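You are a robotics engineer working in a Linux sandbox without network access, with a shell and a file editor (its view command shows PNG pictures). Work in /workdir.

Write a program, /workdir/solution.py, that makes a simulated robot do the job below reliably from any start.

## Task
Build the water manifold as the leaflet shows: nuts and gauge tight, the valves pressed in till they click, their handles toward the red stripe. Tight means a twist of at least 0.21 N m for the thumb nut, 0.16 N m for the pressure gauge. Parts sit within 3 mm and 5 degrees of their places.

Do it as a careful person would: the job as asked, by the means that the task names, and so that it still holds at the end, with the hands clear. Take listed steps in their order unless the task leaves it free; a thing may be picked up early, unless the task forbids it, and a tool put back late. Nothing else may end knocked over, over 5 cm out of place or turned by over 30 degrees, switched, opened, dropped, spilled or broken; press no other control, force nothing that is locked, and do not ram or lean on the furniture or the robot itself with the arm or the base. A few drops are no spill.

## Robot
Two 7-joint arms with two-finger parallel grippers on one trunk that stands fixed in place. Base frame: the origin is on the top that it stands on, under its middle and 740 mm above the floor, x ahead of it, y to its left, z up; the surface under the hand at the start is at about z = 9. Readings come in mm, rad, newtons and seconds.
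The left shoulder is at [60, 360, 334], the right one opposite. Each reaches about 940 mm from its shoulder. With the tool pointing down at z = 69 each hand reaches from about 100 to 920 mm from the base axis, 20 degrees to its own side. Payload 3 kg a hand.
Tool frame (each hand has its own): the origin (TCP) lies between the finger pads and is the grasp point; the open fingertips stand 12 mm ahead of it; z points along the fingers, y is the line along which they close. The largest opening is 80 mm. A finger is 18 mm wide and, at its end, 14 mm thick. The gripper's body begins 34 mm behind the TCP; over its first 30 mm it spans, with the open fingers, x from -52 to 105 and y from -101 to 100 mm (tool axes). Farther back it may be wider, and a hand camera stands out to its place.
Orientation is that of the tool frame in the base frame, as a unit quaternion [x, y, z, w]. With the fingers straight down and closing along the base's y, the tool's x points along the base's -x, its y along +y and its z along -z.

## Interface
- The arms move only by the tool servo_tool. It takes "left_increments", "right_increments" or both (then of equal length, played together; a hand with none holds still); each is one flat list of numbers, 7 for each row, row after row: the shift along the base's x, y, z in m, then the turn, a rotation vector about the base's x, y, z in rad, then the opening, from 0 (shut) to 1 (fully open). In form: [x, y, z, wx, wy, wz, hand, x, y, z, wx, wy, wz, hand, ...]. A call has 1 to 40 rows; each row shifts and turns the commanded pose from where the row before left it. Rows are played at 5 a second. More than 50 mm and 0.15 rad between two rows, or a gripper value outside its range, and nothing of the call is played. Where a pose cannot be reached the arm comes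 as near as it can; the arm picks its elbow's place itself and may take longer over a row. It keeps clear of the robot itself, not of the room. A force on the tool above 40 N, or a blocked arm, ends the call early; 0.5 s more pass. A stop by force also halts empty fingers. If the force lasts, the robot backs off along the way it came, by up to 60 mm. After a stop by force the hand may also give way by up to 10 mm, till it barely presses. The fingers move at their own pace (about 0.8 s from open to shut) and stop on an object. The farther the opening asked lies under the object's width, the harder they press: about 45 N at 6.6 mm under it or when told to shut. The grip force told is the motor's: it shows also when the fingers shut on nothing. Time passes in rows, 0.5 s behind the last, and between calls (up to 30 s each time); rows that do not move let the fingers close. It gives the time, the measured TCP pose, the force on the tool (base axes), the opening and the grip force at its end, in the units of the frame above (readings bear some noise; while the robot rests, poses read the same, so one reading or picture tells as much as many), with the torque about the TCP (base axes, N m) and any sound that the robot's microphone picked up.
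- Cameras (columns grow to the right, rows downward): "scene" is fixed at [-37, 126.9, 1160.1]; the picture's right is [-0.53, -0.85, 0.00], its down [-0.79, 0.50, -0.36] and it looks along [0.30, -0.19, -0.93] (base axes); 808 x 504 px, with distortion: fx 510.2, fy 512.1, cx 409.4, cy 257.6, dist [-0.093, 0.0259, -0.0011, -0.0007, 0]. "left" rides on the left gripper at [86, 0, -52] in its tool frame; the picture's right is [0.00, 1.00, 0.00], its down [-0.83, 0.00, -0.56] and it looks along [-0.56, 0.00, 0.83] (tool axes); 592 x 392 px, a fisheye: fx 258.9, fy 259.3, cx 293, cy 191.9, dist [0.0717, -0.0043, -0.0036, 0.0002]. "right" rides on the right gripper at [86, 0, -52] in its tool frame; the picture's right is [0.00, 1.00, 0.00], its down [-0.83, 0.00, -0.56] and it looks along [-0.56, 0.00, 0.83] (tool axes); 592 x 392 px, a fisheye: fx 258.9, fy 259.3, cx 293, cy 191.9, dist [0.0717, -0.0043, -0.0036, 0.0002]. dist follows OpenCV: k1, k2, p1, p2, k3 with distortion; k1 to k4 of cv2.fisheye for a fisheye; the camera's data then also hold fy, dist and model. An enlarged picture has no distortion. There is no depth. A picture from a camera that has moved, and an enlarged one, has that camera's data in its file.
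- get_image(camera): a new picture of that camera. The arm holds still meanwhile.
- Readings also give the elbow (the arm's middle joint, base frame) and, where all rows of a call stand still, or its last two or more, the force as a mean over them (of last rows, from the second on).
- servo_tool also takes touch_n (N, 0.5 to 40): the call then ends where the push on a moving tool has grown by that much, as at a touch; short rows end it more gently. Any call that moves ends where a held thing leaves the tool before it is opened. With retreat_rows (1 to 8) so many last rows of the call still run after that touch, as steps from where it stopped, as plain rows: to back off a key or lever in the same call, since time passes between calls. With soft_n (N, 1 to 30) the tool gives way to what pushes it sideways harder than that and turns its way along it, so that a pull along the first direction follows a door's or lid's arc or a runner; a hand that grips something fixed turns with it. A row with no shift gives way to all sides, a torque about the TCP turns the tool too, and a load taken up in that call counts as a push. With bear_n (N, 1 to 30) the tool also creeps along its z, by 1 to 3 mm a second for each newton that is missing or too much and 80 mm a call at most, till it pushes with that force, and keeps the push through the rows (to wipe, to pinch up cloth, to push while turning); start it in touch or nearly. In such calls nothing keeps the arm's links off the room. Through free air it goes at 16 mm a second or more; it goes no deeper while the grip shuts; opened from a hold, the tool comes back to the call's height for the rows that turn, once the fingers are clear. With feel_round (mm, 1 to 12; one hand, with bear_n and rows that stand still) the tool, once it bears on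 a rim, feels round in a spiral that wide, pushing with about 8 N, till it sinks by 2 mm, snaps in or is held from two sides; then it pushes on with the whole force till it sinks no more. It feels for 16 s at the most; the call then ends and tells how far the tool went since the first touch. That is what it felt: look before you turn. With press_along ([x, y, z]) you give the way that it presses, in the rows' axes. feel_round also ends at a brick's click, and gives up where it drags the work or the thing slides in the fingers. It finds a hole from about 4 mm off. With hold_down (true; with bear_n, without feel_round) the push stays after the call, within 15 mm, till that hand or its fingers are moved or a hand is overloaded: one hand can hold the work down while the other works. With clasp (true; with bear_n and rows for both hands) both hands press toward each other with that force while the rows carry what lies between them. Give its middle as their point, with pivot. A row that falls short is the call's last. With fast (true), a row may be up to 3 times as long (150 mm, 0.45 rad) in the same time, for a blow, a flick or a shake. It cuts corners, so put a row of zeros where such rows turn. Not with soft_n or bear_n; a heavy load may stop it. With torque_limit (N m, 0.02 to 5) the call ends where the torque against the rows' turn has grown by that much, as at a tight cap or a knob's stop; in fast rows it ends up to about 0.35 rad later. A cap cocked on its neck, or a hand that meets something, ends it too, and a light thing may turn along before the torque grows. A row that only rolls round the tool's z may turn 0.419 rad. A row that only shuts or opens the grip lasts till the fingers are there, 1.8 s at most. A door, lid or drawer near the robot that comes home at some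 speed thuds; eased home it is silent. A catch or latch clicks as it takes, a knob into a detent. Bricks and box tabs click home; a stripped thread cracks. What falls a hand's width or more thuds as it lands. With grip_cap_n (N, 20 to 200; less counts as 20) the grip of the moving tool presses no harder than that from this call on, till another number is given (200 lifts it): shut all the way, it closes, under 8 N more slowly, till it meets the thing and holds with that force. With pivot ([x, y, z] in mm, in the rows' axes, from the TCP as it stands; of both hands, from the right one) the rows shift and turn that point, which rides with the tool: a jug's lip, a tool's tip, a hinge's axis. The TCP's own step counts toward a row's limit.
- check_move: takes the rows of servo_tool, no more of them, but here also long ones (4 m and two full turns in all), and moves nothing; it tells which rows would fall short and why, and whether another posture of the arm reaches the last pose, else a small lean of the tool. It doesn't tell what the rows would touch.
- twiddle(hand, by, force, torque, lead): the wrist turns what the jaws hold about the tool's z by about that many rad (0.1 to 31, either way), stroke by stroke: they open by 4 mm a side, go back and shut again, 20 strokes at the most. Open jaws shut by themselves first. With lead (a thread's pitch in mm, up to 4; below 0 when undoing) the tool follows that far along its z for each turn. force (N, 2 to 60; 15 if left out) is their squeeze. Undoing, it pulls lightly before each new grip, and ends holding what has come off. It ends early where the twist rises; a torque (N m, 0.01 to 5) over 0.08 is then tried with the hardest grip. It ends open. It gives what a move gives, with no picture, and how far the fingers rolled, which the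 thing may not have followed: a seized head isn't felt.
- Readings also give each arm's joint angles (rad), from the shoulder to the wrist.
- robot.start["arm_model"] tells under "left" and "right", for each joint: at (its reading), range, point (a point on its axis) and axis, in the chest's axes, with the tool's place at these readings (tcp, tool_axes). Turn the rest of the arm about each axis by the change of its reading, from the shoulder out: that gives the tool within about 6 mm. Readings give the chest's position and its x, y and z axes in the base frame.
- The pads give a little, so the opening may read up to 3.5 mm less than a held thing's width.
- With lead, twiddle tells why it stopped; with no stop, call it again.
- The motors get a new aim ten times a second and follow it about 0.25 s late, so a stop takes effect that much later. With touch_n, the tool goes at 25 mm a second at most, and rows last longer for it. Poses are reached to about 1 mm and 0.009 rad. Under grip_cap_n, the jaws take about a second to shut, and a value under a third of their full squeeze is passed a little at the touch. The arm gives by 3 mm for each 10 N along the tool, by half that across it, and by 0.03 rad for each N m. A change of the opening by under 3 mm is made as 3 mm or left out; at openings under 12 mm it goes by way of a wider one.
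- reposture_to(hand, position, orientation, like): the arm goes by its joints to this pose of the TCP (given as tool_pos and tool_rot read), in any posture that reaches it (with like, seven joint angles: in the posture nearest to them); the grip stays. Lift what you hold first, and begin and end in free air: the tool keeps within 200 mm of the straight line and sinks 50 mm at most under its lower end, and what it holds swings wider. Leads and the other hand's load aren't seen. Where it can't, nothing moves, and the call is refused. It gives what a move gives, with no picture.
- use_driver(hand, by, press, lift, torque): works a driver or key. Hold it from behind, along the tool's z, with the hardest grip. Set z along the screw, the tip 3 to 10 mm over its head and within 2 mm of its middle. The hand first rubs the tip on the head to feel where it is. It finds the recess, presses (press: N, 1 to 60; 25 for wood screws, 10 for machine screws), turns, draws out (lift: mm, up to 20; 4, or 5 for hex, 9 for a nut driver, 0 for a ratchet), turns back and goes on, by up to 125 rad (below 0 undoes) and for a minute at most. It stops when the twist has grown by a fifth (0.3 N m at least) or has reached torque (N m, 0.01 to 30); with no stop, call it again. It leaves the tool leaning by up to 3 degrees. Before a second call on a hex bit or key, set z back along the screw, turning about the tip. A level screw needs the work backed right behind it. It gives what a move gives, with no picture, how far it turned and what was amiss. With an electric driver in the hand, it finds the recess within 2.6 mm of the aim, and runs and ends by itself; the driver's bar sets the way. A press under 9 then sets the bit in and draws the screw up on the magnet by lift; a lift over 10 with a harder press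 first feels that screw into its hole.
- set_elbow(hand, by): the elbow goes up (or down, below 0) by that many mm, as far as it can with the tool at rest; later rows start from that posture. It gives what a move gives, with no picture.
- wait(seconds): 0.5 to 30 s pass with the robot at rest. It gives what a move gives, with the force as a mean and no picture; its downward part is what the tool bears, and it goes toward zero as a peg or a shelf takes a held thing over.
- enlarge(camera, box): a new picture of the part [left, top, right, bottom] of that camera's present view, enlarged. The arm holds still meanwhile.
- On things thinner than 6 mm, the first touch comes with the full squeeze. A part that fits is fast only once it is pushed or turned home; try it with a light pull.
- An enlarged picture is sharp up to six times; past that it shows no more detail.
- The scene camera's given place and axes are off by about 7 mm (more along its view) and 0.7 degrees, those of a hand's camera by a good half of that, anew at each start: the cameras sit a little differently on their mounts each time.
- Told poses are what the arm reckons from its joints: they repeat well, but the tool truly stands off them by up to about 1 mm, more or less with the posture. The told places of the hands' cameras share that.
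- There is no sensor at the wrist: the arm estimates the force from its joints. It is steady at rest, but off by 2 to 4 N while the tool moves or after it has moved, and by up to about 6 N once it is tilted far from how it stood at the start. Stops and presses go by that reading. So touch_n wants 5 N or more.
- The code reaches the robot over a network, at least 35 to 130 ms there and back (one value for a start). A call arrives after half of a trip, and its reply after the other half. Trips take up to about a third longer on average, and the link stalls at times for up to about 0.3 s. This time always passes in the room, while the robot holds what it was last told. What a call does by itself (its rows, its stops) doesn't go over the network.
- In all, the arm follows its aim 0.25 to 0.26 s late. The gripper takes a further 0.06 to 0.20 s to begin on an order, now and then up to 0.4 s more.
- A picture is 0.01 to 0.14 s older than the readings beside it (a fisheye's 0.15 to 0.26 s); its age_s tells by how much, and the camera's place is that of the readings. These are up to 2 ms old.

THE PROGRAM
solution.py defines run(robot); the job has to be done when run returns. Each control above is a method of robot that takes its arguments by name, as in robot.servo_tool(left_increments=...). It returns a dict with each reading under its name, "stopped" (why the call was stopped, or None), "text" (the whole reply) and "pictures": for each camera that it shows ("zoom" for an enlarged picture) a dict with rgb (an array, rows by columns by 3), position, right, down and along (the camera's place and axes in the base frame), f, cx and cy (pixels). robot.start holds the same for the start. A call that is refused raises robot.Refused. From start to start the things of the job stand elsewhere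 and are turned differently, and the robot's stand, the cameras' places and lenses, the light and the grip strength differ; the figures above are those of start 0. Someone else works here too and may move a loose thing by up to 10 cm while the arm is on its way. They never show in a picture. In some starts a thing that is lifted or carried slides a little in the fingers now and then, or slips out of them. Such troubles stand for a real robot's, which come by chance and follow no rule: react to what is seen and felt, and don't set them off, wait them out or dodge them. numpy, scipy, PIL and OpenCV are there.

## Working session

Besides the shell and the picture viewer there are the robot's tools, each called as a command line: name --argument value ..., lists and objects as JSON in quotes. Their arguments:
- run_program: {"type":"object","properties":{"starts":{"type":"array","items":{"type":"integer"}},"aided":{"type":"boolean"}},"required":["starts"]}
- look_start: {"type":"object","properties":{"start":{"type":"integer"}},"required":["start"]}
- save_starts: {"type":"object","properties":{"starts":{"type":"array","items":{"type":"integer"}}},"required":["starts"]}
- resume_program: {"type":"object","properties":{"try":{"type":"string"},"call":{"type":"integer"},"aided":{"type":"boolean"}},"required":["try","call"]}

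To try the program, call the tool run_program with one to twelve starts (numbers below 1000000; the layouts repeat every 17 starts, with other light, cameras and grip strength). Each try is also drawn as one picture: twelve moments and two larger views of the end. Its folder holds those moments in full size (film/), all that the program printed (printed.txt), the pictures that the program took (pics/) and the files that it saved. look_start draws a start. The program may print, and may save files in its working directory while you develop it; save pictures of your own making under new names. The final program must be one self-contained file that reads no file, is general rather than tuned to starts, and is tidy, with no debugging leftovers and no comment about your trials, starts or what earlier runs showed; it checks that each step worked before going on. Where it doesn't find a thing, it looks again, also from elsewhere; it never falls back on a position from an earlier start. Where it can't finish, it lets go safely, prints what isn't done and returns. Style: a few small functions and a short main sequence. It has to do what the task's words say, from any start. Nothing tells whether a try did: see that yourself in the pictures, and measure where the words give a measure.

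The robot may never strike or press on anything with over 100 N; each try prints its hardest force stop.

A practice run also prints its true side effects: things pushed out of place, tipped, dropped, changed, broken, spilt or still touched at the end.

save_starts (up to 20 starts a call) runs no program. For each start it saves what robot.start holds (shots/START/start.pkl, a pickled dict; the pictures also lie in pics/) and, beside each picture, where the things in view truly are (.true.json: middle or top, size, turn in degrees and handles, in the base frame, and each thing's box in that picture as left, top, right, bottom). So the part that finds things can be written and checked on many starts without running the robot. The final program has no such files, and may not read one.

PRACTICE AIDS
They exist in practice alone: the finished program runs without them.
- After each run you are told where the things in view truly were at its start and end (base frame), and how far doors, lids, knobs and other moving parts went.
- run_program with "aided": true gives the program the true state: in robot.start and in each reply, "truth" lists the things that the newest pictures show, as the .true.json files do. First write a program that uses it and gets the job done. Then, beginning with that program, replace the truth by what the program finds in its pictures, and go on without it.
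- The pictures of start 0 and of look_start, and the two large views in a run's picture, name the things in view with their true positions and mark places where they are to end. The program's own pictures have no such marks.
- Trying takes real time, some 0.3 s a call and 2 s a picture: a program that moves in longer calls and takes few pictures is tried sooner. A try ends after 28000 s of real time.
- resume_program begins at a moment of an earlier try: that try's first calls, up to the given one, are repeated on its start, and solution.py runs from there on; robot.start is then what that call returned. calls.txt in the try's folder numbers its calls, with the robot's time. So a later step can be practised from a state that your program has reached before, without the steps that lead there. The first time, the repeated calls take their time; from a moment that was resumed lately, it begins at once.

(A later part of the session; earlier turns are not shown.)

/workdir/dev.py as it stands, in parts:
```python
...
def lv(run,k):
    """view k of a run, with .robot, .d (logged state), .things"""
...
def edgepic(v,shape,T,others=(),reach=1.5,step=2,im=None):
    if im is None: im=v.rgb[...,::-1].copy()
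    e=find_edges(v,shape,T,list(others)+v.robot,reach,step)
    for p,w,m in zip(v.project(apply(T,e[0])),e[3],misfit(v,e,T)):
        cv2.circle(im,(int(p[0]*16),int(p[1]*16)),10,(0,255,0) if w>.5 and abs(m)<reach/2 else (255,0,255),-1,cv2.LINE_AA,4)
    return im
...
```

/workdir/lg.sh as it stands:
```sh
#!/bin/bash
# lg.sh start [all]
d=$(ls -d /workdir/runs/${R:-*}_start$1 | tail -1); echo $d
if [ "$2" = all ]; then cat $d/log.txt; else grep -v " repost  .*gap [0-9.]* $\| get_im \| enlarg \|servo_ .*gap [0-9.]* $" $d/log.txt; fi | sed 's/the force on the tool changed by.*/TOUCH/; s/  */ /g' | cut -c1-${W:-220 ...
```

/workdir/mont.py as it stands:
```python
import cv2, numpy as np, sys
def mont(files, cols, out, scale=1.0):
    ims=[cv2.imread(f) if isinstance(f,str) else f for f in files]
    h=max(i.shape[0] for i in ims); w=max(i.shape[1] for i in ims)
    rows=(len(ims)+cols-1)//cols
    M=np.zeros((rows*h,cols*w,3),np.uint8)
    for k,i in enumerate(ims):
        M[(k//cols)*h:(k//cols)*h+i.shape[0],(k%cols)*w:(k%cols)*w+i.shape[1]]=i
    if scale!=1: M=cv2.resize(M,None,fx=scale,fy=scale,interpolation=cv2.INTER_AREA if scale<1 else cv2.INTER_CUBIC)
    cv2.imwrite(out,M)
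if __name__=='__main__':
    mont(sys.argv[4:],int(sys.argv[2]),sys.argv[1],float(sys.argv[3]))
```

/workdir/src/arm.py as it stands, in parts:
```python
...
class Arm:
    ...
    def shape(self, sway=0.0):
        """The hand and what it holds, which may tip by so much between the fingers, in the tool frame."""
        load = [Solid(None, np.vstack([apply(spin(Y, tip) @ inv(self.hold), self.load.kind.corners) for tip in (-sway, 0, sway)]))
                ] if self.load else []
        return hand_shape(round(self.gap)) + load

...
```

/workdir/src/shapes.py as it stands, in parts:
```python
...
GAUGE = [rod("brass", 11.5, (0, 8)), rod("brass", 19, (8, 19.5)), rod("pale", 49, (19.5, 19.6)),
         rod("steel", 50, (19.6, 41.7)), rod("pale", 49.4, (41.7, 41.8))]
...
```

```bash
cd /workdir; W=170 R=022 ./lg.sh 9 all | sed 's/reposture_to was refused: it found no way there; nothing moved//' | grep -n -B6 -A1 REFUSED | head -90; W=170 R=022 ./lg.sh 11 | tail -40
```

```text
115-109 202s/426 L servo_ {'touch_n': 8} d=[ 6.02 -0.68 -19.51] [250. 679.6 19.5] F [-1. 0.1 1.2] gap 41.0 
116-110 204s/428 L servo_ d=[0. 0. 0.] [250. 679.5 19.5] F [-1.4 -0.2 1.8] gap 29.9 
117-111 205s/430 L servo_ {'touch_n': 15} d=[ 0. 0. 15.] [250. 679.9 34.3] F [-1.7 -0.1 -1. ] gap 29.9 
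118-112 209s/435 L servo_ {'touch_n': 20} d=[-10.61 1.25 84.25] [238.4 681.2 119. ] F [-1.6 0.4 -1.1] gap 29.9 
119-114 210s/437 L get_im [238.5 681.2 118.9] F [-1.6 0.4 -1.1] gap 29.9 28
120- # hold red bar [ 0.11 -0.05 -0.33] [ 0.01 0.2 -0.11] q 0.91 ERR [ 0.6 -0.2 -0.1] tilt 0/0
121:REFUSED left 
122- # TROUBLE 
123-115 224s/494 L servo_ d=[0. 0. 0.] [238.5 681.2 118.9] F [-1.7 0.4 -1.1] gap 29.9 
124:REFUSED left 
125- # TROUBLE 
--
150-138 285s/627 R servo_ d=[0. 0. 0.] [ 288.6 -229.4 18.7] F [1.7 0.7 0. ] gap 29.9 
151-139 286s/630 R servo_ {'touch_n': 15} d=[ 0. 0. 15.] [ 289.1 -229.3 34.6] F [ 0.5 0.6 -1.3] gap 29.9 
152-140 290s/636 R servo_ {'touch_n': 20} d=[-0. 0.17 85.63] [ 288.3 -229.7 120. ] F [ 0.4 -0.3 -0.2] gap 29.9 
153-142 292s/639 R get_im [ 288.2 -229.7 120. ] F [ 0.4 -0.3 -0.4] gap 29.9 32
154- # hold red bar [0.05 0.14 0.06] [-0. -0. 0.05] q 0.81 ERR [-0.1 0.5 -0.6] tilt 0/0
155-143 293s/643 L repost [312.5 267.9 497.9] F [-0.5 -0.4 0.8] gap 42.1 
156:REFUSED right 
157- # TROUBLE 
--
293-265 500s/982 L servo_ d=[0. 0. 0.] [381.8 -94. 36. ] F [-0.4 2.4 0.7] gap 31.0 
294-266 502s/984 L servo_ {'touch_n': 15} d=[ 0. 0. 15.] [381.9 -94.2 50.8] F [-0.1 1. -0.4] gap 31.0 
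295-267 504s/987 L servo_ {'touch_n': 20} d=[ 0.12 -0.01 46.53] [381.6 -93.7 97.2] F [-1.4 2.4 0.6] gap 31.0 
296-269 505s/989 L get_im [381.7 -93.8 97.2] F [-1.5 2.4 0.6] gap 31.0 59
297- # hold nut [ 0.15 -0.08 0.21] [ 0. -0. -0.] q 0.89 ERR [-0.4 -0.7 -0.8] tilt 0/0
298-270 508s/996 L repost [530.3 164.8 107.5] F [-0.8 1.2 0.8] gap 31.0 
299:REFUSED left 
300- # TROUBLE 
301-271 510s/997 L servo_ d=[0. 0. 0.] [530.3 164.7 107.6] F [-0.8 1.3 0.9] gap 31.0 
302:REFUSED left 
303- # TROUBLE 
--
327-293 553s/1052 L servo_ {'touch_n': 8} d=[ 0.46 0.63 -19.24] [468.1 9.1 35.9] F [-0.9 0.5 1.8] gap 42.8 
328-294 555s/1053 L servo_ d=[0. 0. 0.] [468.2 9.2 35.8] F [-0.7 0.9 2.8] gap 31.3 
329-295 556s/1055 L servo_ {'touch_n': 15} d=[ 0. 0. 15.] [467.8 8.8 50.8] F [-2.5 1.8 0.5] gap 31.3 
330-296 558s/1057 L servo_ {'touch_n': 20} d=[ 0.06 0.3 46.53] [468.2 8.7 97.6] F [-1.8 1.6 -0.5] gap 31.3 
331-298 560s/1059 L get_im [468.2 8.8 97.4] F [-1.7 1.6 -0.5] gap 31.3 63
332- # hold nut [ 0.07 -0.13 0.24] [-0. 0.04 -0. ] q 0.94 ERR [ 0.1 -0.9 -0.3] tilt 0/0
333:REFUSED left 
334- # TROUBLE 
335-299 561s/1061 L servo_ d=[0. 0. 0.] [468.3 8.8 97.4] F [-1.6 1.7 -0.6] gap 31.3 
336:REFUSED left 
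337- # TROUBLE 
--
357-317 594s/1099 L servo_ d=[0. 0. 0.] [ 399.6 -230.9 14.8] F [-0.3 0. 2.3] gap 31.3 
358-318 596s/1100 L servo_ {'touch_n': 15} d=[ 0. 0. 15.] [ 399. -230.8 29.7] F [-1.3 0.3 1.7] gap 31.3 
359-319 598s/1103 L servo_ {'touch_n': 20} d=[-0.26 -0.06 46.53] [ 399.6 -230.2 76.4] F [-1.7 0.8 0.6] gap 31.3 
360-321 599s/1105 L get_im [ 399.6 -230.2 76.3] F [-1.7 0.9 0.4] gap 31.3 67
361- # hold nut [0.12 0.13 0.08] [ 0. -0.05 0. ] q 0.87 ERR [-0.5 -0.3 -0.2] tilt 0/0
362-322 603s/1112 L repost [555.3 133.9 100.2] F [-2.8 0.9 1.4] gap 31.3 
363:REFUSED left 
364- # TROUBLE 
365-323 604s/1114 L servo_ d=[0. 0. 0.] [555.4 133.6 100.3] F [-2.8 0.8 1.2] gap 31.3 
366:REFUSED left 
367- # TROUBLE 
368-324 605s/1116 L servo_ d=[0. 0. 0.] [555.4 133.6 100.3] F [-2.7 0.9 1.2] gap 31.3 
369:REFUSED left 
370:REFUSED left 
371-325 609s/1122 L repost [ 400.1 -230.3 61.9] F [-1. 2.2 1. ] gap 31.3 
--
396-349 657s/1178 L servo_ {'touch_n': 15} d=[ 0. 0. 15.] [ 279.6 -230.9 30.5] F [-1.6 1.1 1.1] gap 30.6 
397-350 660s/1182 L servo_ {'touch_n': 20} d=[-0.05 0.11 46.53] [ 279.5 -230.8 77.2] F [-1.9 0.6 3. ] gap 30.6 
398-352 661s/1184 L get_im [ 279.6 -230.8 77. ] F [-1.9 0.7 3. ] gap 30.6 71
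399- # hold nut [-0.12 -0.07 -0.28] [ 0. -0.06 0. ] q 0.85 ERR [-0.3 0.2 0.3] tilt 0/0
400-353 662s/1186 R repost [ 453. -290.8 398.6] F [ 0.9 0.6 -2.6] gap 35.6 
401-354 665s/1192 L repost [561.9 93.5 98.9] F [-0.5 0.7 1.1] gap 30.6 
402:REFUSED left 
403- # TROUBLE 
404-355 666s/1194 L servo_ d=[0. 0. 0.] [562. 93.2 98.9] F [-0.4 0.8 1.1] gap 30.6 
405:REFUSED left 
406- # TROUBLE 
 # last look [0.81 0.03 0. ] [-0. 0. 0.07] q 0.91 ERR [ 0.4 -0.5 -0.7] tilt 0/0
 # hold red bar [-0. 0. -0.] [-0. -0. -0.] q 0.00 ERR [ 0.7 -0.2 -1. ] tilt 0/0
 # slid? [-6.36 0.1 1.38] [ 0. -17.31 0.02] q 0.44 ERR [ 1. 0. -5.5] tilt 17/0
 # TROUBLE the left arm has no free way
142 328s/826 L servo_ {'touch_n': 6} d=[ 0. 0. -98.63] [452.3 609.8 19.5] F [ 0.5 -0.7 -0.6] gap 30.1 stopped in row 32 (left hand): TOUCH
 # search red bar [446.94 609.7 22.33] [-0. -0. 1.] score 1.77 ERR [-0.1 -0.3 -0.7] tilt 0/0
 # pick red bar left 41 [ 0. 9.55 25.8 ] [ 0. -0.26 -0.97] [ 0.26 -0. -0.97]
 # last look [0.14 0.14 0. ] [0. 0. 0.13] q 0.85 ERR [ 0.1 -0.2 -0.7] tilt 0/0
 # hold red bar [ 0. 0.04 -0.27] [0. 0.31 0.01] q 0.15 ERR [-0.1 -0.6 -1. ] tilt 0/0
 # slid? [ 0.07 -0.01 -1.47] [0. 0.37 0.01] q 0.43 ERR [-0.4 -0.7 0.1] tilt 0/0
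REFUSED left reposture_to was refused: it found no way there; nothing moved
 # TROUBLE reposture_to was refused: it found no way there; nothing moved
REFUSED left reposture_to was refused: it found no way there; nothing moved
 # TROUBLE reposture_to was refused: it found no way there; nothing moved
166 393s/955 L servo_ {'touch_n': 6} d=[ 0. 0. -98.63] [510.9 610.5 25.6] F [ 0.1 -1.4 -2.1] gap 29.7 stopped in row 31 (left hand): TOUCH
 # search red bar [507.29 610.56 22.49] [-0. -0. 1.] score 1.64 ERR [-0.7 -0.4 -0.5] tilt 0/0
 # drag red bar left [507.29 610.56 22.49] [-6.95 39.39 0. ]
177 419s/988 L servo_ {'touch_n': 6} d=[ 0. 0. -80.] [523.6 608.4 60. ] F [ 0. -2.5 1.2] gap 0.0 stopped in row 21 (left hand): TOUCH
 # TROUBLE the red bar lay in a tight spot
 # search red bar [503.2 649.84 22.01] [-0. 0. 1.] score 1.80 ERR [ 0.2 -0.2 -1. ] tilt 0/0
 # pick red bar left 41 [ 0. 8. 20.] [ 0. -0.26 -0.97] [ 0.26 0. -0.97]
 # last look [0.1 0.19 0. ] [-0. 0. 0.1] q 0.90 ERR [ 0.3 0. -1. ] tilt 0/0
 # hold red bar [-0. 0. 0.] [-0. -0. 0.] q 0.00 ERR [-0.1 -0.1 -1.5] tilt 0/0
 # slid? [-6.67 0.03 -4.56] [ 0. -6.95 0.02] q 0.51 ERR [ 2.5 -0. 3. ] tilt 7/0
REFUSED left reposture_to was refused: it found no way there; nothing moved
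 # TROUBLE reposture_to was refused: it found no way there; nothing moved
199 473s/1070 L servo_ {'touch_n': 6} d=[ 0. 0. -98.63] [449.3 610.2 19.3] F [ 0.3 0. -1.9] gap 30.1 stopped in row 30 (left hand): TOUCH
 # END hot water manifold [104.8 300.7 22.8] 0.0 0
 # END cold water manifold [44.5 13.7 49. ] -90.0 0
 # END clamp strap [-165.2 382.9 8.7] -100.0 0
 # END clamp strap [ 48. 556.7 8.6] 2.0 0
 # END hot outlet valve [ -54.9 -505.2 12.4] 13.0 91
 # END hot outlet valve [ 71.4 -219.3 28.2] -90.0 47
 # END hot outlet valve [-171.7 -239.1 12.2] 73.0 91
 # END cold outlet valve [ 61.1 -520.3 12.4] -24.0 91
 # END cold outlet valve [ 148.1 -475.4 12.3] 155.0 91
 # END cold outlet valve [ -63.6 -213.2 12.2] 7.0 91
 # END thumb nut [ 125.3 -299.4 30.2] -72.0 0
 # END thumb nut [ 145.2 -374.4 30.3] -72.0 0
 # END pressure gauge [ 231.2 -415.4 21.3] -157.0 0
```

```bash
cd /workdir && W=200 R=022 ./lg.sh 0 all | sed 's/reposture_to was refused: it found no way there; nothing moved//' | grep -v "^REFUSED\|repost\|get_im\|enlarg" > /tmp/l0; grep -n "slipped out\|not where" /tmp/l0; n=$(grep -n "slipped out" /tmp/l0 | head -1 | cut -d: -f1); sed -n "$((n-24)),$((n+48))p" /tmp/l0
```

```text
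433: # TROUBLE the red valve has slipped out
444: # TROUBLE the red valve was not where the fingers went
503: # TROUBLE the red valve was not where the fingers went
620 1522s/2643 L servo_ {'touch_n': 8} d=[ 0.1 0.35 -23.78] [296. 2.3 130.8] F [-2.5 -1.9 -1.7] gap 23.0 
 # hold red valve [ 0.23 -0.02 -0.11] [ 0.01 0.05 -0.01] q 0.62 ERR [-0.2 0. 1.7] tilt 0/1
 # aim [-0.23 -0. 0.09] q 0.69
623 1524s/2648 L servo_ {'touch_n': 8} d=[-0.1 -0.27 -7.78] [295.9 2.2 123.2] F [-0.9 -1.2 0.6] gap 23.0 
624 1526s/2653 L servo_ {'touch_n': 6} d=[ 0. -0.17 -14.18] [295.5 2.5 114.6] F [-1. -1.8 -3.2] gap 23.0 stopped in row 7 (left hand): TOUCH
 # left [-0.4 0.47 9.58]
625 1532s/2674 L servo_ {'bear_n': 8, 'feel_round': 3, 'press_along': [0, 0, -1]} d=[0. 0. 0.] [294.9 2.4 110.5] F [-1.5 -0.6 -0.1] gap 23.0 the left tool went since the first touch: [-0.8, 0.0, -1.8]
 # left after feeling [-1. 0.37 5.48]
626 1536s/2685 L servo_ {'touch_n': 30} d=[ 1. -0.37 -20.48] [295.6 2.2 106. ] F [-1.9 -1.1 1.2] gap 23.0 heard: snap | stopped in row 16 (left hand): TOUCH
 # left [-0.3 0.17 0.98]
627 1537s/2687 L servo_ d=[0. 0. 0.] [294.6 2.8 106. ] F [-1.8 -1. -0.7] gap 30.1 
628 1539s/2689 L servo_ d=[-0.24 -0.48 60. ] [294.9 1.8 166.2] F [-0.3 0.3 -0.4] gap 30.1 
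 # sits red valve [-0.14 0.1 0.55] [-0.26 0.07 0.31] q 0.76 ERR [-0.2 0. 0.3] tilt 0/0
SAVED s11 call 635
 # search red valve [ 190.4 -231.29 12.31] [-0. 1. 0.] score 1.63 ERR [-0.6 -0.3 0.3] tilt 90/91
 # search red valve [ 201.42 -362.21 12.32] [0. 1. 0.] score 1.39 ERR [-0.6 -0.2 0.3] tilt 90/91
 # pick red valve left 21 [-2.07 7.73 4.5 ] [ 0.26 -0.97 0. ] [ 0.24 -0.09 -0.97]
645 1570s/2728 L servo_ d=[0. 0. 0.] [ 187.9 -185.8 158. ] F [-0.9 -1.5 -0.4] gap 21.2 
 # last look [-0.1 -0.48 0. ] [ 0. -0. -0.05] q 0.86 ERR [-0.7 -0.8 0.3] tilt 90/91
649 1575s/2733 L servo_ {'touch_n': 8} d=[ 9.47 -4.5 -38.59] [ 187.8 -200.4 39.1] F [-0.6 -1.5 -0.5] gap 21.2 
650 1576s/2735 L servo_ {'touch_n': 8} d=[ 5.01 -1.4 -19.11] [ 192.8 -202. 20.4] F [-1.9 -1.8 0. ] gap 21.2 
651 1578s/2737 L servo_ d=[0. 0. 0.] [ 192.8 -201.9 20.5] F [-1.7 -2.1 0.1] gap 14.5 
652 1579s/2739 L servo_ {'touch_n': 15} d=[ 0. 0. 15.] [ 192.4 -202. 35.7] F [-1. -0.8 -1.5] gap 14.5 
653 1582s/2742 L servo_ {'touch_n': 20} d=[-10.09 3.8 49.8 ] [ 184.4 -198.2 81.1] F [ 0.2 -2.6 -0.9] gap 0.0 stopped in row 7 (left hand): the held thing left the tool; the commanded pose is now the m
 # TROUBLE the red valve has slipped out
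655 1584s/2744 L servo_ d=[0. 0. 0.] [ 184.5 -198.1 81. ] F [-0.1 -2.3 -0.9] gap 0.0 
656 1586s/2746 L servo_ d=[0. 0. 0.] [ 184.5 -198.1 81. ] F [-0.1 -2.3 -1. ] gap 79.6 
 # search red valve [ 219.22 -171.88 12.16] [ 0. -1. -0.] score 1.40 ERR [0.2 0.1 0.2] tilt 90/91
 # search red valve [ 201.94 -361.69 12.08] [-0. 1. 0.] score 1.50 ERR [-0.1 0.3 0.1] tilt 90/91
 # pick red valve left 47 [ 6. 6.93 48. ] [ 0. -0.87 -0.5 ] [-0.19 -0.46 -0.87]
674 1654s/2859 L servo_ d=[0. 0. 0.] [ 233.9 -288.7 142.1] F [-1.9 -1.8 -1.4] gap 47.6 
 # last look [-0.12 0.49 0. ] [-0. -0. -0.86] q 0.95 ERR [0.3 0.7 0.1] tilt 90/91
680 1665s/2868 L servo_ {'touch_n': 8} d=[ -7. -18.68 -34.34] [ 216.6 -323.3 65.5] F [-1.8 -1.2 0.8] gap 47.6 
681 1665s/2869 L servo_ {'touch_n': 8} d=[ -8.88 -24.59 -46.47] [ 216.8 -323.2 65.7] F [-1.8 -1.2 0.8] gap 47.6 
682 1666s/2870 L servo_ {'touch_n': 15} d=[1.8 3.2 5. ] [ 219. -320.1 69.5] F [-2.1 -2.1 -1.3] gap 47.6 
 # TROUBLE the red valve was not where the fingers went
 # search red valve [ 219.29 -172.02 12.17] [ 0. -1. 0.] score 1.64 ERR [ 0.3 -0. 0.2] tilt 90/91
 # pick red valve left 79 [ 8.07 -7.73 33.4 ] [-0.26 0.97 0. ] [ 0.26 -0.03 -0.97]
689 1678s/2884 L servo_ d=[0. 0. 0.] [ 220.8 -125.6 158.5] F [-0.9 -1.3 -0.7] gap 79.6 
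 # last look [-0.45 0.51 0. ] [0. 0. 0.63] q 0.87 ERR [0.2 0.4 0.2] tilt 90/91
693 1684s/2889 L servo_ {'touch_n': 8} d=[ 10.09 -0.97 -38.77] [ 211.9 -170.7 39.3] F [-2.6 1.4 -0.2] gap 79.6 
694 1686s/2891 L servo_ {'touch_n': 8} d=[ 5.03 -0.56 -19.4 ] [ 216.5 -170.9 19.4] F [-0.9 -0.5 0.1] gap 79.6 
695 1687s/2893 L servo_ d=[0. 0. 0.] [ 216.4 -171. 19.4] F [-0.4 1.1 -1.1] gap 66.2 
696 1688s/2895 L servo_ {'touch_n': 15} d=[ 0. 0. 15.] [ 216.1 -171.4 35.3] F [-0.8 0.5 -2.1] gap 66.2 
697 1691s/2899 L servo_ {'touch_n': 20} d=[-10.62 1.14 49.83] [ 205.7 -169.9 84.6] F [-0.6 -1. -2.1] gap 66.0 
 # hold red valve [0.67 0.14 0.96] [-0.01 -0.03 0.06] q 0.47 ERR [ 0.3 -0.5 2.4] tilt 90/89
 # slid? [-0.66 -0.11 2.61] [-0.05 2.39 0.1 ] q 0.69 ERR [-0.5 -0.2 0.2] tilt 90/89
 # meet 35 [ 6. 3.46 28. ] [ 0. -0.87 0.5 ] [[ 0.31 -0.95 -0.05]
 [454.74 141.97 215.78]]
700 1697s/2911 R servo_ d=[0. 0. 0.] [ 183.2 -146. 621.8] F [ 2. 2.9 -0.9] gap 47.4 
 # hold red valve [-0.09 0.1 2.2 ] [ 0.01 -0.12 -0.04] q 0.41 ERR [-0.8 1.7 -0. ] tilt 148/147
 # slid? [-0.58 -0.14 3.59] [-0.03 1.91 0.09] q 0.77 ERR [0. 0.3 0.4] tilt 147/147
 # taker sees [-0.17 0.22 0.01] [0.17 0.15 0.01] q 0.75 ERR [0. 0.2 0.4] tilt 147/147
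708 1715s/2940 R servo_ {'touch_n': 8} d=[ -6.49 30.32 -19.72] [460.9 109.2 229.1] F [3.3 2.4 1.3] gap 47.4 
709 1716s/2942 R servo_ {'touch_n': 8} d=[-3.72 16.87 -9.71] [457. 125.9 219.1] F [ 1.6 2.8 -1.3] gap 47.4 
710 1718s/2944 R servo_ d=[0. 0. 0.] [456.9 125.7 219.1] F [ 0.8 1.6 -1.5] gap 35.9 
711 1719s/2946 L servo_ d=[0. 0. 0.] [454.9 142.3 215.7] F [-3.9 -2.1 -1.2] gap 78.0 
712 1721s/2948 L servo_ d=[-18.66 56.92 3.5 ] [435.9 199. 219.2] F [-4.2 -2. -0.3] gap 78.0 
 # hold red valve [ 0.03 0.24 -0.2 ] [0.01 0.03 0. ] q 0.73 ERR [-0.1 -0.1 0.3] tilt 148/147
 # meet 23 [ 0. 0. 48.] [ 0. 0. -1.] [[ 0.03 0.75 -0.66]
 [457.86 135.18 131.91]]
715 1726s/2956 L servo_ d=[0. 0. 0.] [435.9 198.7 219.5] F [-3.6 -1.9 0.2] gap 35.2 
 # hold red valve [-0.5 -0.57 0.48] [0.01 0.29 0.1 ] q 0.81 ERR [ 0.2 0.3 -0. ] tilt 72/72
 # taker sees [-0.05 0.06 0.08] [ 0.15 -0.03 0.03] q 0.82 ERR [ 0.3 0.4 -0. ] tilt 72/72
723 1738s/2970 L servo_ {'touch_n': 8} d=[ 4.04 -37.24 -13.18] [460.7 174.2 142.1] F [-3.7 -1.5 0.6] gap 35.2 
724 1739s/2972 L servo_ {'touch_n': 8} d=[ 2.05 -17.79 -7.04] [462.7 156.9 134.5] F [-3. -1.5 -0.2] gap 35.2 
725 1740s/2974 L servo_ d=[0. 0. 0.] [462.7 157. 135. ] F [-3.5 -1.6 1.8] gap 23.0 
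726 1742s/2976 R servo_ d=[0. 0. 0.] [457.9 135.5 132.2] F [2.5 2.2 0.7] gap 47.6 
727 1744s/2978 R servo_ d=[ -1.72 -45.07 39.57] [455.8 90.5 172. ] F [ 1.4 1.9 -1.4] gap 47.6 
 # hold red valve [ 0.23 -0.2 0.15] [ 0. -0.01 -0.03] q 0.62 ERR [-0. 0.3 0.4] tilt 72/72
 # hold red valve [0.59 0.08 0.6 ] [0. 0.05 0.01] q 0.39 ERR [-2. -0.1 5.5] tilt 0/4
 # slid? [-3.03 0.05 3.32] [-0.01 -4.57 -0.02] q 0.70 ERR [-1.1 -0.1 2.2] tilt 5/4
 # aim [-0.07 -0.05 0.16] q 0.73
```

```bash
cd /workdir && for s in 12 14; do W=190 R=022 ./lg.sh $s all | sed 's/reposture_to was refused: it found no way there; nothing moved//' | grep -v "^REFUSED\|repost" > /tmp/l$s; n=$(grep -n "pick gauge" /tmp/l$s | head -1 | cut -d: -f1); sed -n "$((n-4)),$((n+42))p" /tmp/l$s; echo; done
```

```text
400 1053s/1797 L get_im [302.9 41.5 165.3] F [-0.8 0. -1. ] gap 47.6 84
 # search blue valve [101.46 79.4 12.18] [-0. 1. 0.] score 1.19 ERR [-0.5 0.4 0.2] tilt 90/91
 # search blue valve [344.84 95.48 33.54] [-0. 0. 1.] score 1.31 ERR [-0.2 0.5 -0.5] tilt 0/0
 # search gauge [260.21 37.81 20.84] [ 0. 0. -1.] score 1.57 ERR [ 0.2 0.8 -0.2] tilt 180/180
 # pick gauge left 62 [ 0. 0. 27.] [-0. -0. 1.] [ 0. -0. -1.]
401 1063s/1826 L servo_ d=[0. 0. 0.] [302.9 41.5 165.3] F [-0.8 0. -1.1] gap 61.6 
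404 1066s/1829 L enlarg {'box': [240, 144, 354, 259]} [260.5 38.2 74.7] F [-1. -0.6 -0.4] gap 61.6 85
 # last look [ 0.54 -0.17 0. ] [0. 0. 0.05] q 0.82 ERR [ 0.7 0.6 -0.2] tilt 180/180
405 1068s/1832 L servo_ {'touch_n': 8} d=[ 0.24 -0.56 -39.96] [260.7 37.5 34.9] F [-1.3 0.8 -0.9] gap 61.6 
406 1070s/1833 L servo_ {'touch_n': 8} d=[ 0.04 0.14 -20.16] [260.2 37.3 14.9] F [ 0.5 0.4 -3.2] gap 61.6 
407 1071s/1835 L servo_ d=[0. 0. 0.] [260.1 37.4 15. ] F [ 0.7 0.5 -3.5] gap 50.0 
408 1073s/1838 L servo_ {'touch_n': 15} d=[ 0. 0. 15.] [260.5 38. 30.3] F [-1.3 -0.6 -0.2] gap 49.0 
409 1076s/1843 L servo_ {'touch_n': 20} d=[-0.25 0.02 50.13] [260.1 36.4 80.6] F [ 0.9 -0.1 -2.2] gap 48.3 
411 1077s/1846 L get_im [260.1 36.6 80.5] F [ 0.9 -0.1 -2.3] gap 48.3 86
 # hold gauge [ 0.04 -0.01 0.08] [ 0. -0. -0.] q 0.18 ERR [-0.3 0.5 15.3] tilt 180/180
 # slid? [18.34 -0.19 1.14] [ -0. -25.41 -0. ] q 0.48 ERR [ 9. -0.6 16.3] tilt 155/180
 # meet 50 [ 0. 0. 31.] [ 0. 0. -1.] [[ -0.18 -0.96 -0.19]
 [469.14 75.55 174.38]]
412 1083s/1859 R servo_ d=[0. 0. 0.] [ 434.7 -223.1 397.4] F [-0.5 0.7 -1.6] gap 61.6 
417 1092s/1877 R enlarg {'box': [222, 144, 340, 262]} [465.3 16.4 182. ] F [ 3.3 1.8 -2.3] gap 61.6 87
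419 1093s/1879 L get_im [469.4 74.9 174.2] F [-0.1 -2.7 -2.7] gap 48.3 88
 # hold gauge [0.04 0.34 0.18] [-0. 0.04 -0.01] q 0.26 ERR [-0.5 17.7 -5.7] tilt 78/101
 # slid? [ 5.91 0.01 10.93] [ 0. -24.1 0.01] q 0.44 ERR [-1.5 12.2 -5.7] tilt 55/101
 # taker sees [-0.04 0.12 0.08] [-0.09 -0.04 -0. ] q 0.18 ERR [-0.5 17.5 -5.9] tilt 78/101
420 1098s/1889 R servo_ {'touch_n': 8} d=[ 1.48 37.76 -9.32] [466.2 53.7 172.3] F [ 2.9 1.3 -3.9] gap 61.6 
421 1100s/1892 R servo_ {'touch_n': 8} d=[ 1.09 19.99 -4. ] [468.8 72.4 168.3] F [ 2.3 -2.3 0.5] gap 61.6 
422 1101s/1895 R servo_ d=[0. 0. 0.] [467.6 71.8 165.9] F [ 1.3 -1. -3.6] gap 41.6 
423 1104s/1899 R servo_ d=[0. 0. 0.] [467.1 70.6 164.8] F [ 2.5 1.4 -2.7] gap 61.9 
424 1107s/1903 R servo_ {'touch_n': 15} d=[ -1.8 -54.2 17.1] [465.4 20.1 184.7] F [ 2.5 2.5 -4.2] gap 61.9 
 # TROUBLE the gauge was not where the fingers went
425 1108s/1905 L servo_ d=[0. 0. 0.] [469.1 75.4 174.3] F [ 0.1 -2.5 -3.7] gap 48.3 
 # meet 50 [ 0. 0. 31.] [ 0. 0. -1.] [[ 0.24 -0.97 -0.09]
 [419.12 50.52 187.39]]
426 1111s/1912 R servo_ d=[0. 0. 0.] [465.4 20.1 184.7] F [ 2.3 2.6 -4.1] gap 61.9 
432 1123s/1929 R enlarg {'box': [221, 144, 340, 262]} [431.2 -6. 202. ] F [ 3.7 0.2 -4.4] gap 61.9 89
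434 1124s/1932 L get_im [419.1 49.8 187.3] F [ 0.1 -3.2 -4.9] gap 48.3 90
 # hold gauge [ 0.05 -0.04 0.01] [0. 0.03 0. ] q 0.25 ERR [-2.7 16.3 -8.1] tilt 70/91
 # slid? [ 4.62 -0.3 6.73] [ -0. -10.47 -0.01] q 0.46 ERR [-1.7 11.7 -9.8] tilt 60/91
 # taker sees [0.01 0.02 0.01] [-0. 0.01 0. ] q 0.28 ERR [-2.7 16.3 -8.1] tilt 70/91
435 1129s/1944 R servo_ {'touch_n': 8} d=[ -7.28 35.5 -13.9 ] [424.1 29. 188.2] F [ 2.3 -0.8 -2.3] gap 61.9 
436 1131s/1946 R servo_ {'touch_n': 8} d=[-3.9 18.95 -6.89] [420.6 46.7 181.4] F [ 2.6 -2.5 -0.8] gap 61.9 
437 1132s/1948 R servo_ d=[0. 0. 0.] [421. 45.4 179.5] F [ 5.7 -2.4 -1.7] gap 39.9 
438 1134s/1951 R servo_ d=[0. 0. 0.] [420.8 45.6 179.8] F [ 3.3 0.4 -1.1] gap 61.9 
439 1138s/1956 R servo_ {'touch_n': 15} d=[ 10.4 -51.6 22.2] [431.3 -4. 203.2] F [ 2.8 2.1 -4.3] gap 61.9 
 # TROUBLE the gauge was not where the fingers went
440 1140s/1959 L servo_ d=[0. 0. 0.] [419. 49.9 187.5] F [-1.5 -2.2 -3. ] gap 48.3 
 # meet 50 [ 0. 0. 31.] [ 0. 0. -1.] [[ 0.18 -0.96 -0.23]

326 909s/1502 L get_im [ 293.6 -347.8 167. ] F [-0.3 0.2 1.6] gap 47.6 69
329 914s/1508 L get_im [ 278.3 -320.8 164.8] F [-2.5 2. 2.2] gap 47.6 70
 # search red valve [ 220.83 -521.2 12.3 ] [-0. 1. 0.] score 1.39 ERR [ 0.8 -0.2 0.3] tilt 90/91
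 # search gauge [ 256.99 -362.78 20.85] [-0. 0. -1.] score 1.29 ERR [ 1. -0.8 -0.1] tilt 180/180
 # pick gauge left 31 [ 0.9 -0.52 4.14] [-0.22 0.13 0.97] [-0.22 -0.14 -0.97]
330 923s/1521 L servo_ d=[0. 0. 0.] [ 278.2 -320.8 164.8] F [-2.5 2. 2.1] gap 30.6 
333 926s/1525 L enlarg {'box': [240, 116, 348, 228]} [ 271.4 -353.9 95.7] F [-0.1 1.6 1.6] gap 30.6 71
 # last look [2.24 1.65 0. ] [-0. 0. -0.59] q 0.72 ERR [ 3.2 0.9 -0.1] tilt 180/180
334 928s/1527 L servo_ {'touch_n': 8} d=[ -6.86 -3.85 -38.78] [ 263.5 -358.2 57.3] F [-2. 0.5 1.8] gap 30.6 
335 930s/1529 L servo_ {'touch_n': 8} d=[ -3.38 -2.33 -19.68] [ 260.5 -359.9 37.4] F [-1.5 0.1 1.5] gap 30.6 
336 932s/1531 L servo_ d=[0. 0. 0.] [ 260.4 -360.3 37.7] F [-1.6 0.2 2. ] gap 18.4 
337 933s/1534 L servo_ {'touch_n': 15} d=[ 0. 0. 15.] [ 260.5 -360. 52.9] F [-1.3 0.2 0.2] gap 18.4 
338 936s/1539 L servo_ {'touch_n': 20} d=[ 9.29 6.01 48.65] [ 270.3 -353.8 101.1] F [-2.6 0.6 1.1] gap 18.4 
340 937s/1541 L get_im [ 270.2 -353.9 100.9] F [-2.5 0.7 1.1] gap 18.4 72
 # hold gauge [-0.28 -0.14 -0.17] [ 0. 0.08 -0. ] q 0.85 ERR [3.8 2.3 0.3] tilt 180/180
 # meet 50 [ 0. 0. 31.] [ 0. 0. -1.] [[ 0.34 -0.94 -0. ]
 [463.43 176.82 163.43]]
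341 940s/1547 R servo_ d=[0. 0. 0.] [ 292.5 -274.9 622.6] F [-2.1 1.4 1.8] gap 62.1 
348 952s/1571 R enlarg {'box': [237, 139, 360, 262]} [475.2 91.1 174.3] F [0.6 3.7 1.8] gap 62.1 73
350 953s/1574 L get_im [463.7 176.7 163.3] F [0.8 1.7 0.7] gap 18.4 74
 # hold gauge [-0.22 -0. 0.51] [-0.01 -0.19 0.01] q 0.52 ERR [-2.5 0. 0.6] tilt 83/82
 # taker sees [-0.25 0.13 0.03] [-0.12 -0.07 -0.01] q 0.36 ERR [-2.2 -0. 0.4] tilt 83/82
351 956s/1577 R servo_ {'touch_n': 8} d=[-3.78 39.25 -6.12] [470.9 130. 168.2] F [0.2 3.6 1.1] gap 62.1 
352 957s/1580 R servo_ {'touch_n': 8} d=[-1.89 20.04 -2.51] [469.2 150.2 164.8] F [-0.8 1.2 1.4] gap 62.1 
353 959s/1582 R servo_ d=[0. 0. 0.] [469.7 149.9 164.8] F [2.1 2.7 1.4] gap 49.3 
354 961s/1585 L servo_ d=[0. 0. 0.] [462.6 176.4 164.1] F [1.1 1.2 1.4] gap 30.4 
355 963s/1588 L servo_ d=[-19.98 56.57 0.25] [443.2 233.4 163.9] F [1. 0.5 1.5] gap 30.4 
357 964s/1591 R get_im [468.8 149.8 165.7] F [-0.7 0.9 1.6] gap 49.3 75
 # hold gauge [-0.24 0.04 -0.43] [ 0. 0.25 -0. ] q 0.26 ERR [-1.3 -0.5 -0.4] tilt 83/82
 # slid? [-12.46 0.14 16.78] [ 0.01 10.99 -0.01] q 0.55 ERR [-11.3 14.2 -16.3] tilt 93/82
 # meet 50 [ 0. 0. 31.] [-0. 0. 1.] [[ -0.25 0.97 0.02]
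 [440.16 52.88 169.64]]
358 968s/1599 L servo_ d=[0. 0. 0.] [443.3 233.5 163.7] F [1. 0.7 1.5] gap 62.4 
362 974s/1608 L enlarg {'box': [234, 142, 353, 264]} [416.9 126.6 165.8] F [0.4 0. 2.1] gap 62.4 76
364 975s/1611 R get_im [440.6 53.5 169.4] F [-0.3 3.6 1.4] gap 49.3 77
 # hold gauge [-0.1 -0.02 -0.16] [ 0. 0.02 -0. ] q 0.21 ERR [-15. 14.6 -12.6] tilt 100/90
 # slid? [-12.81 -0.17 0.18] [-0. -9.88 0. ] q 0.26 ERR [-20.7 13.2 -19.6] tilt 92/90
 # taker sees [-0. -0.02 -0. ] [ 0. -0. -0.] q 0.11 ERR [-15. 14.6 -12.6] tilt 100/90
365 979s/1620 L servo_ {'touch_n': 8} d=[ 5.95 -39.34 -6.76] [423.3 87.4 159. ] F [0.9 2. 1.6] gap 62.4 
366 981s/1622 L servo_ {'touch_n': 8} d=[ 2.04 -19.68 -3.33] [425. 78.3 156.7] F [0.4 3.1 1. ] gap 62.4 stopped in row 5 (left hand): TOUCH
367 984s/1626 L servo_ {'touch_n': 15} d=[-8.2 48.3 9.1] [416.9 125.5 166.2] F [-0.6 0.6 2. ] gap 62.4 
 # TROUBLE the gauge was not where the fingers went
368 985s/1627 R servo_ d=[0. 0. 0.] [442.1 50.8 168. ] F [-0.5 3.3 0.7] gap 49.3 
 # meet 50 [ 0. 0. 31.] [-0. 0. 1.] [[ 0.05 1. -0.01]
 [469.37 128.44 219.49]]
369 988s/1635 L servo_ d=[0. 0. 0.] [416.9 125.5 166.1] F [-0.6 0.5 2. ] gap 62.4 
374 997s/1650 L enlarg {'box': [234, 142, 354, 265]} [472.4 204.2 211.8] F [0.1 2.4 2.1] gap 62.4 78
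```

```bash
cd /workdir && export OMP_NUM_THREADS=1 OPENBLAS_NUM_THREADS=1 && cat > g1.py <<'EOF'
from dev import *
ims=[]
for run,k in [(12,85),(12,86),(12,87),(12,88),(14,72),(14,73),(14,74),(14,75),(14,76)]:
    v=lv(f'/workdir/runs/022_start{run}',k); im=v.rgb[...,::-1].copy()
    if v.d['hold'] is not None:
        T=v.tool@inv(v.d['hold']); im=cv2.resize(im,None,fx=1,fy=1); 
        if k in (72,74,75,86): im=edgepic(v,GAUGE,T,[],1.5,2,im)
    print(im.shape); ims.append(cv2.resize(im,(592,int(592*im.shape[0]/im.shape[1])))[:440])
H=max(i.shape[0] for i in ims); ims=[np.pad(i,((0,H-i.shape[0]),(0,0),(0,0))) for i in ims]
cv2.imwrite('/tmp/a.png',np.vstack([np.hstack(ims[i:i+3]) for i in (0,3,6)]))
EOF
python3 g1.py
```

```text
(592, 592, 3)
(392, 592, 3)
(592, 592, 3)
(392, 592, 3)
(392, 592, 3)
(592, 592, 3)
(392, 592, 3)
(392, 592, 3)
(592, 592, 3)
```

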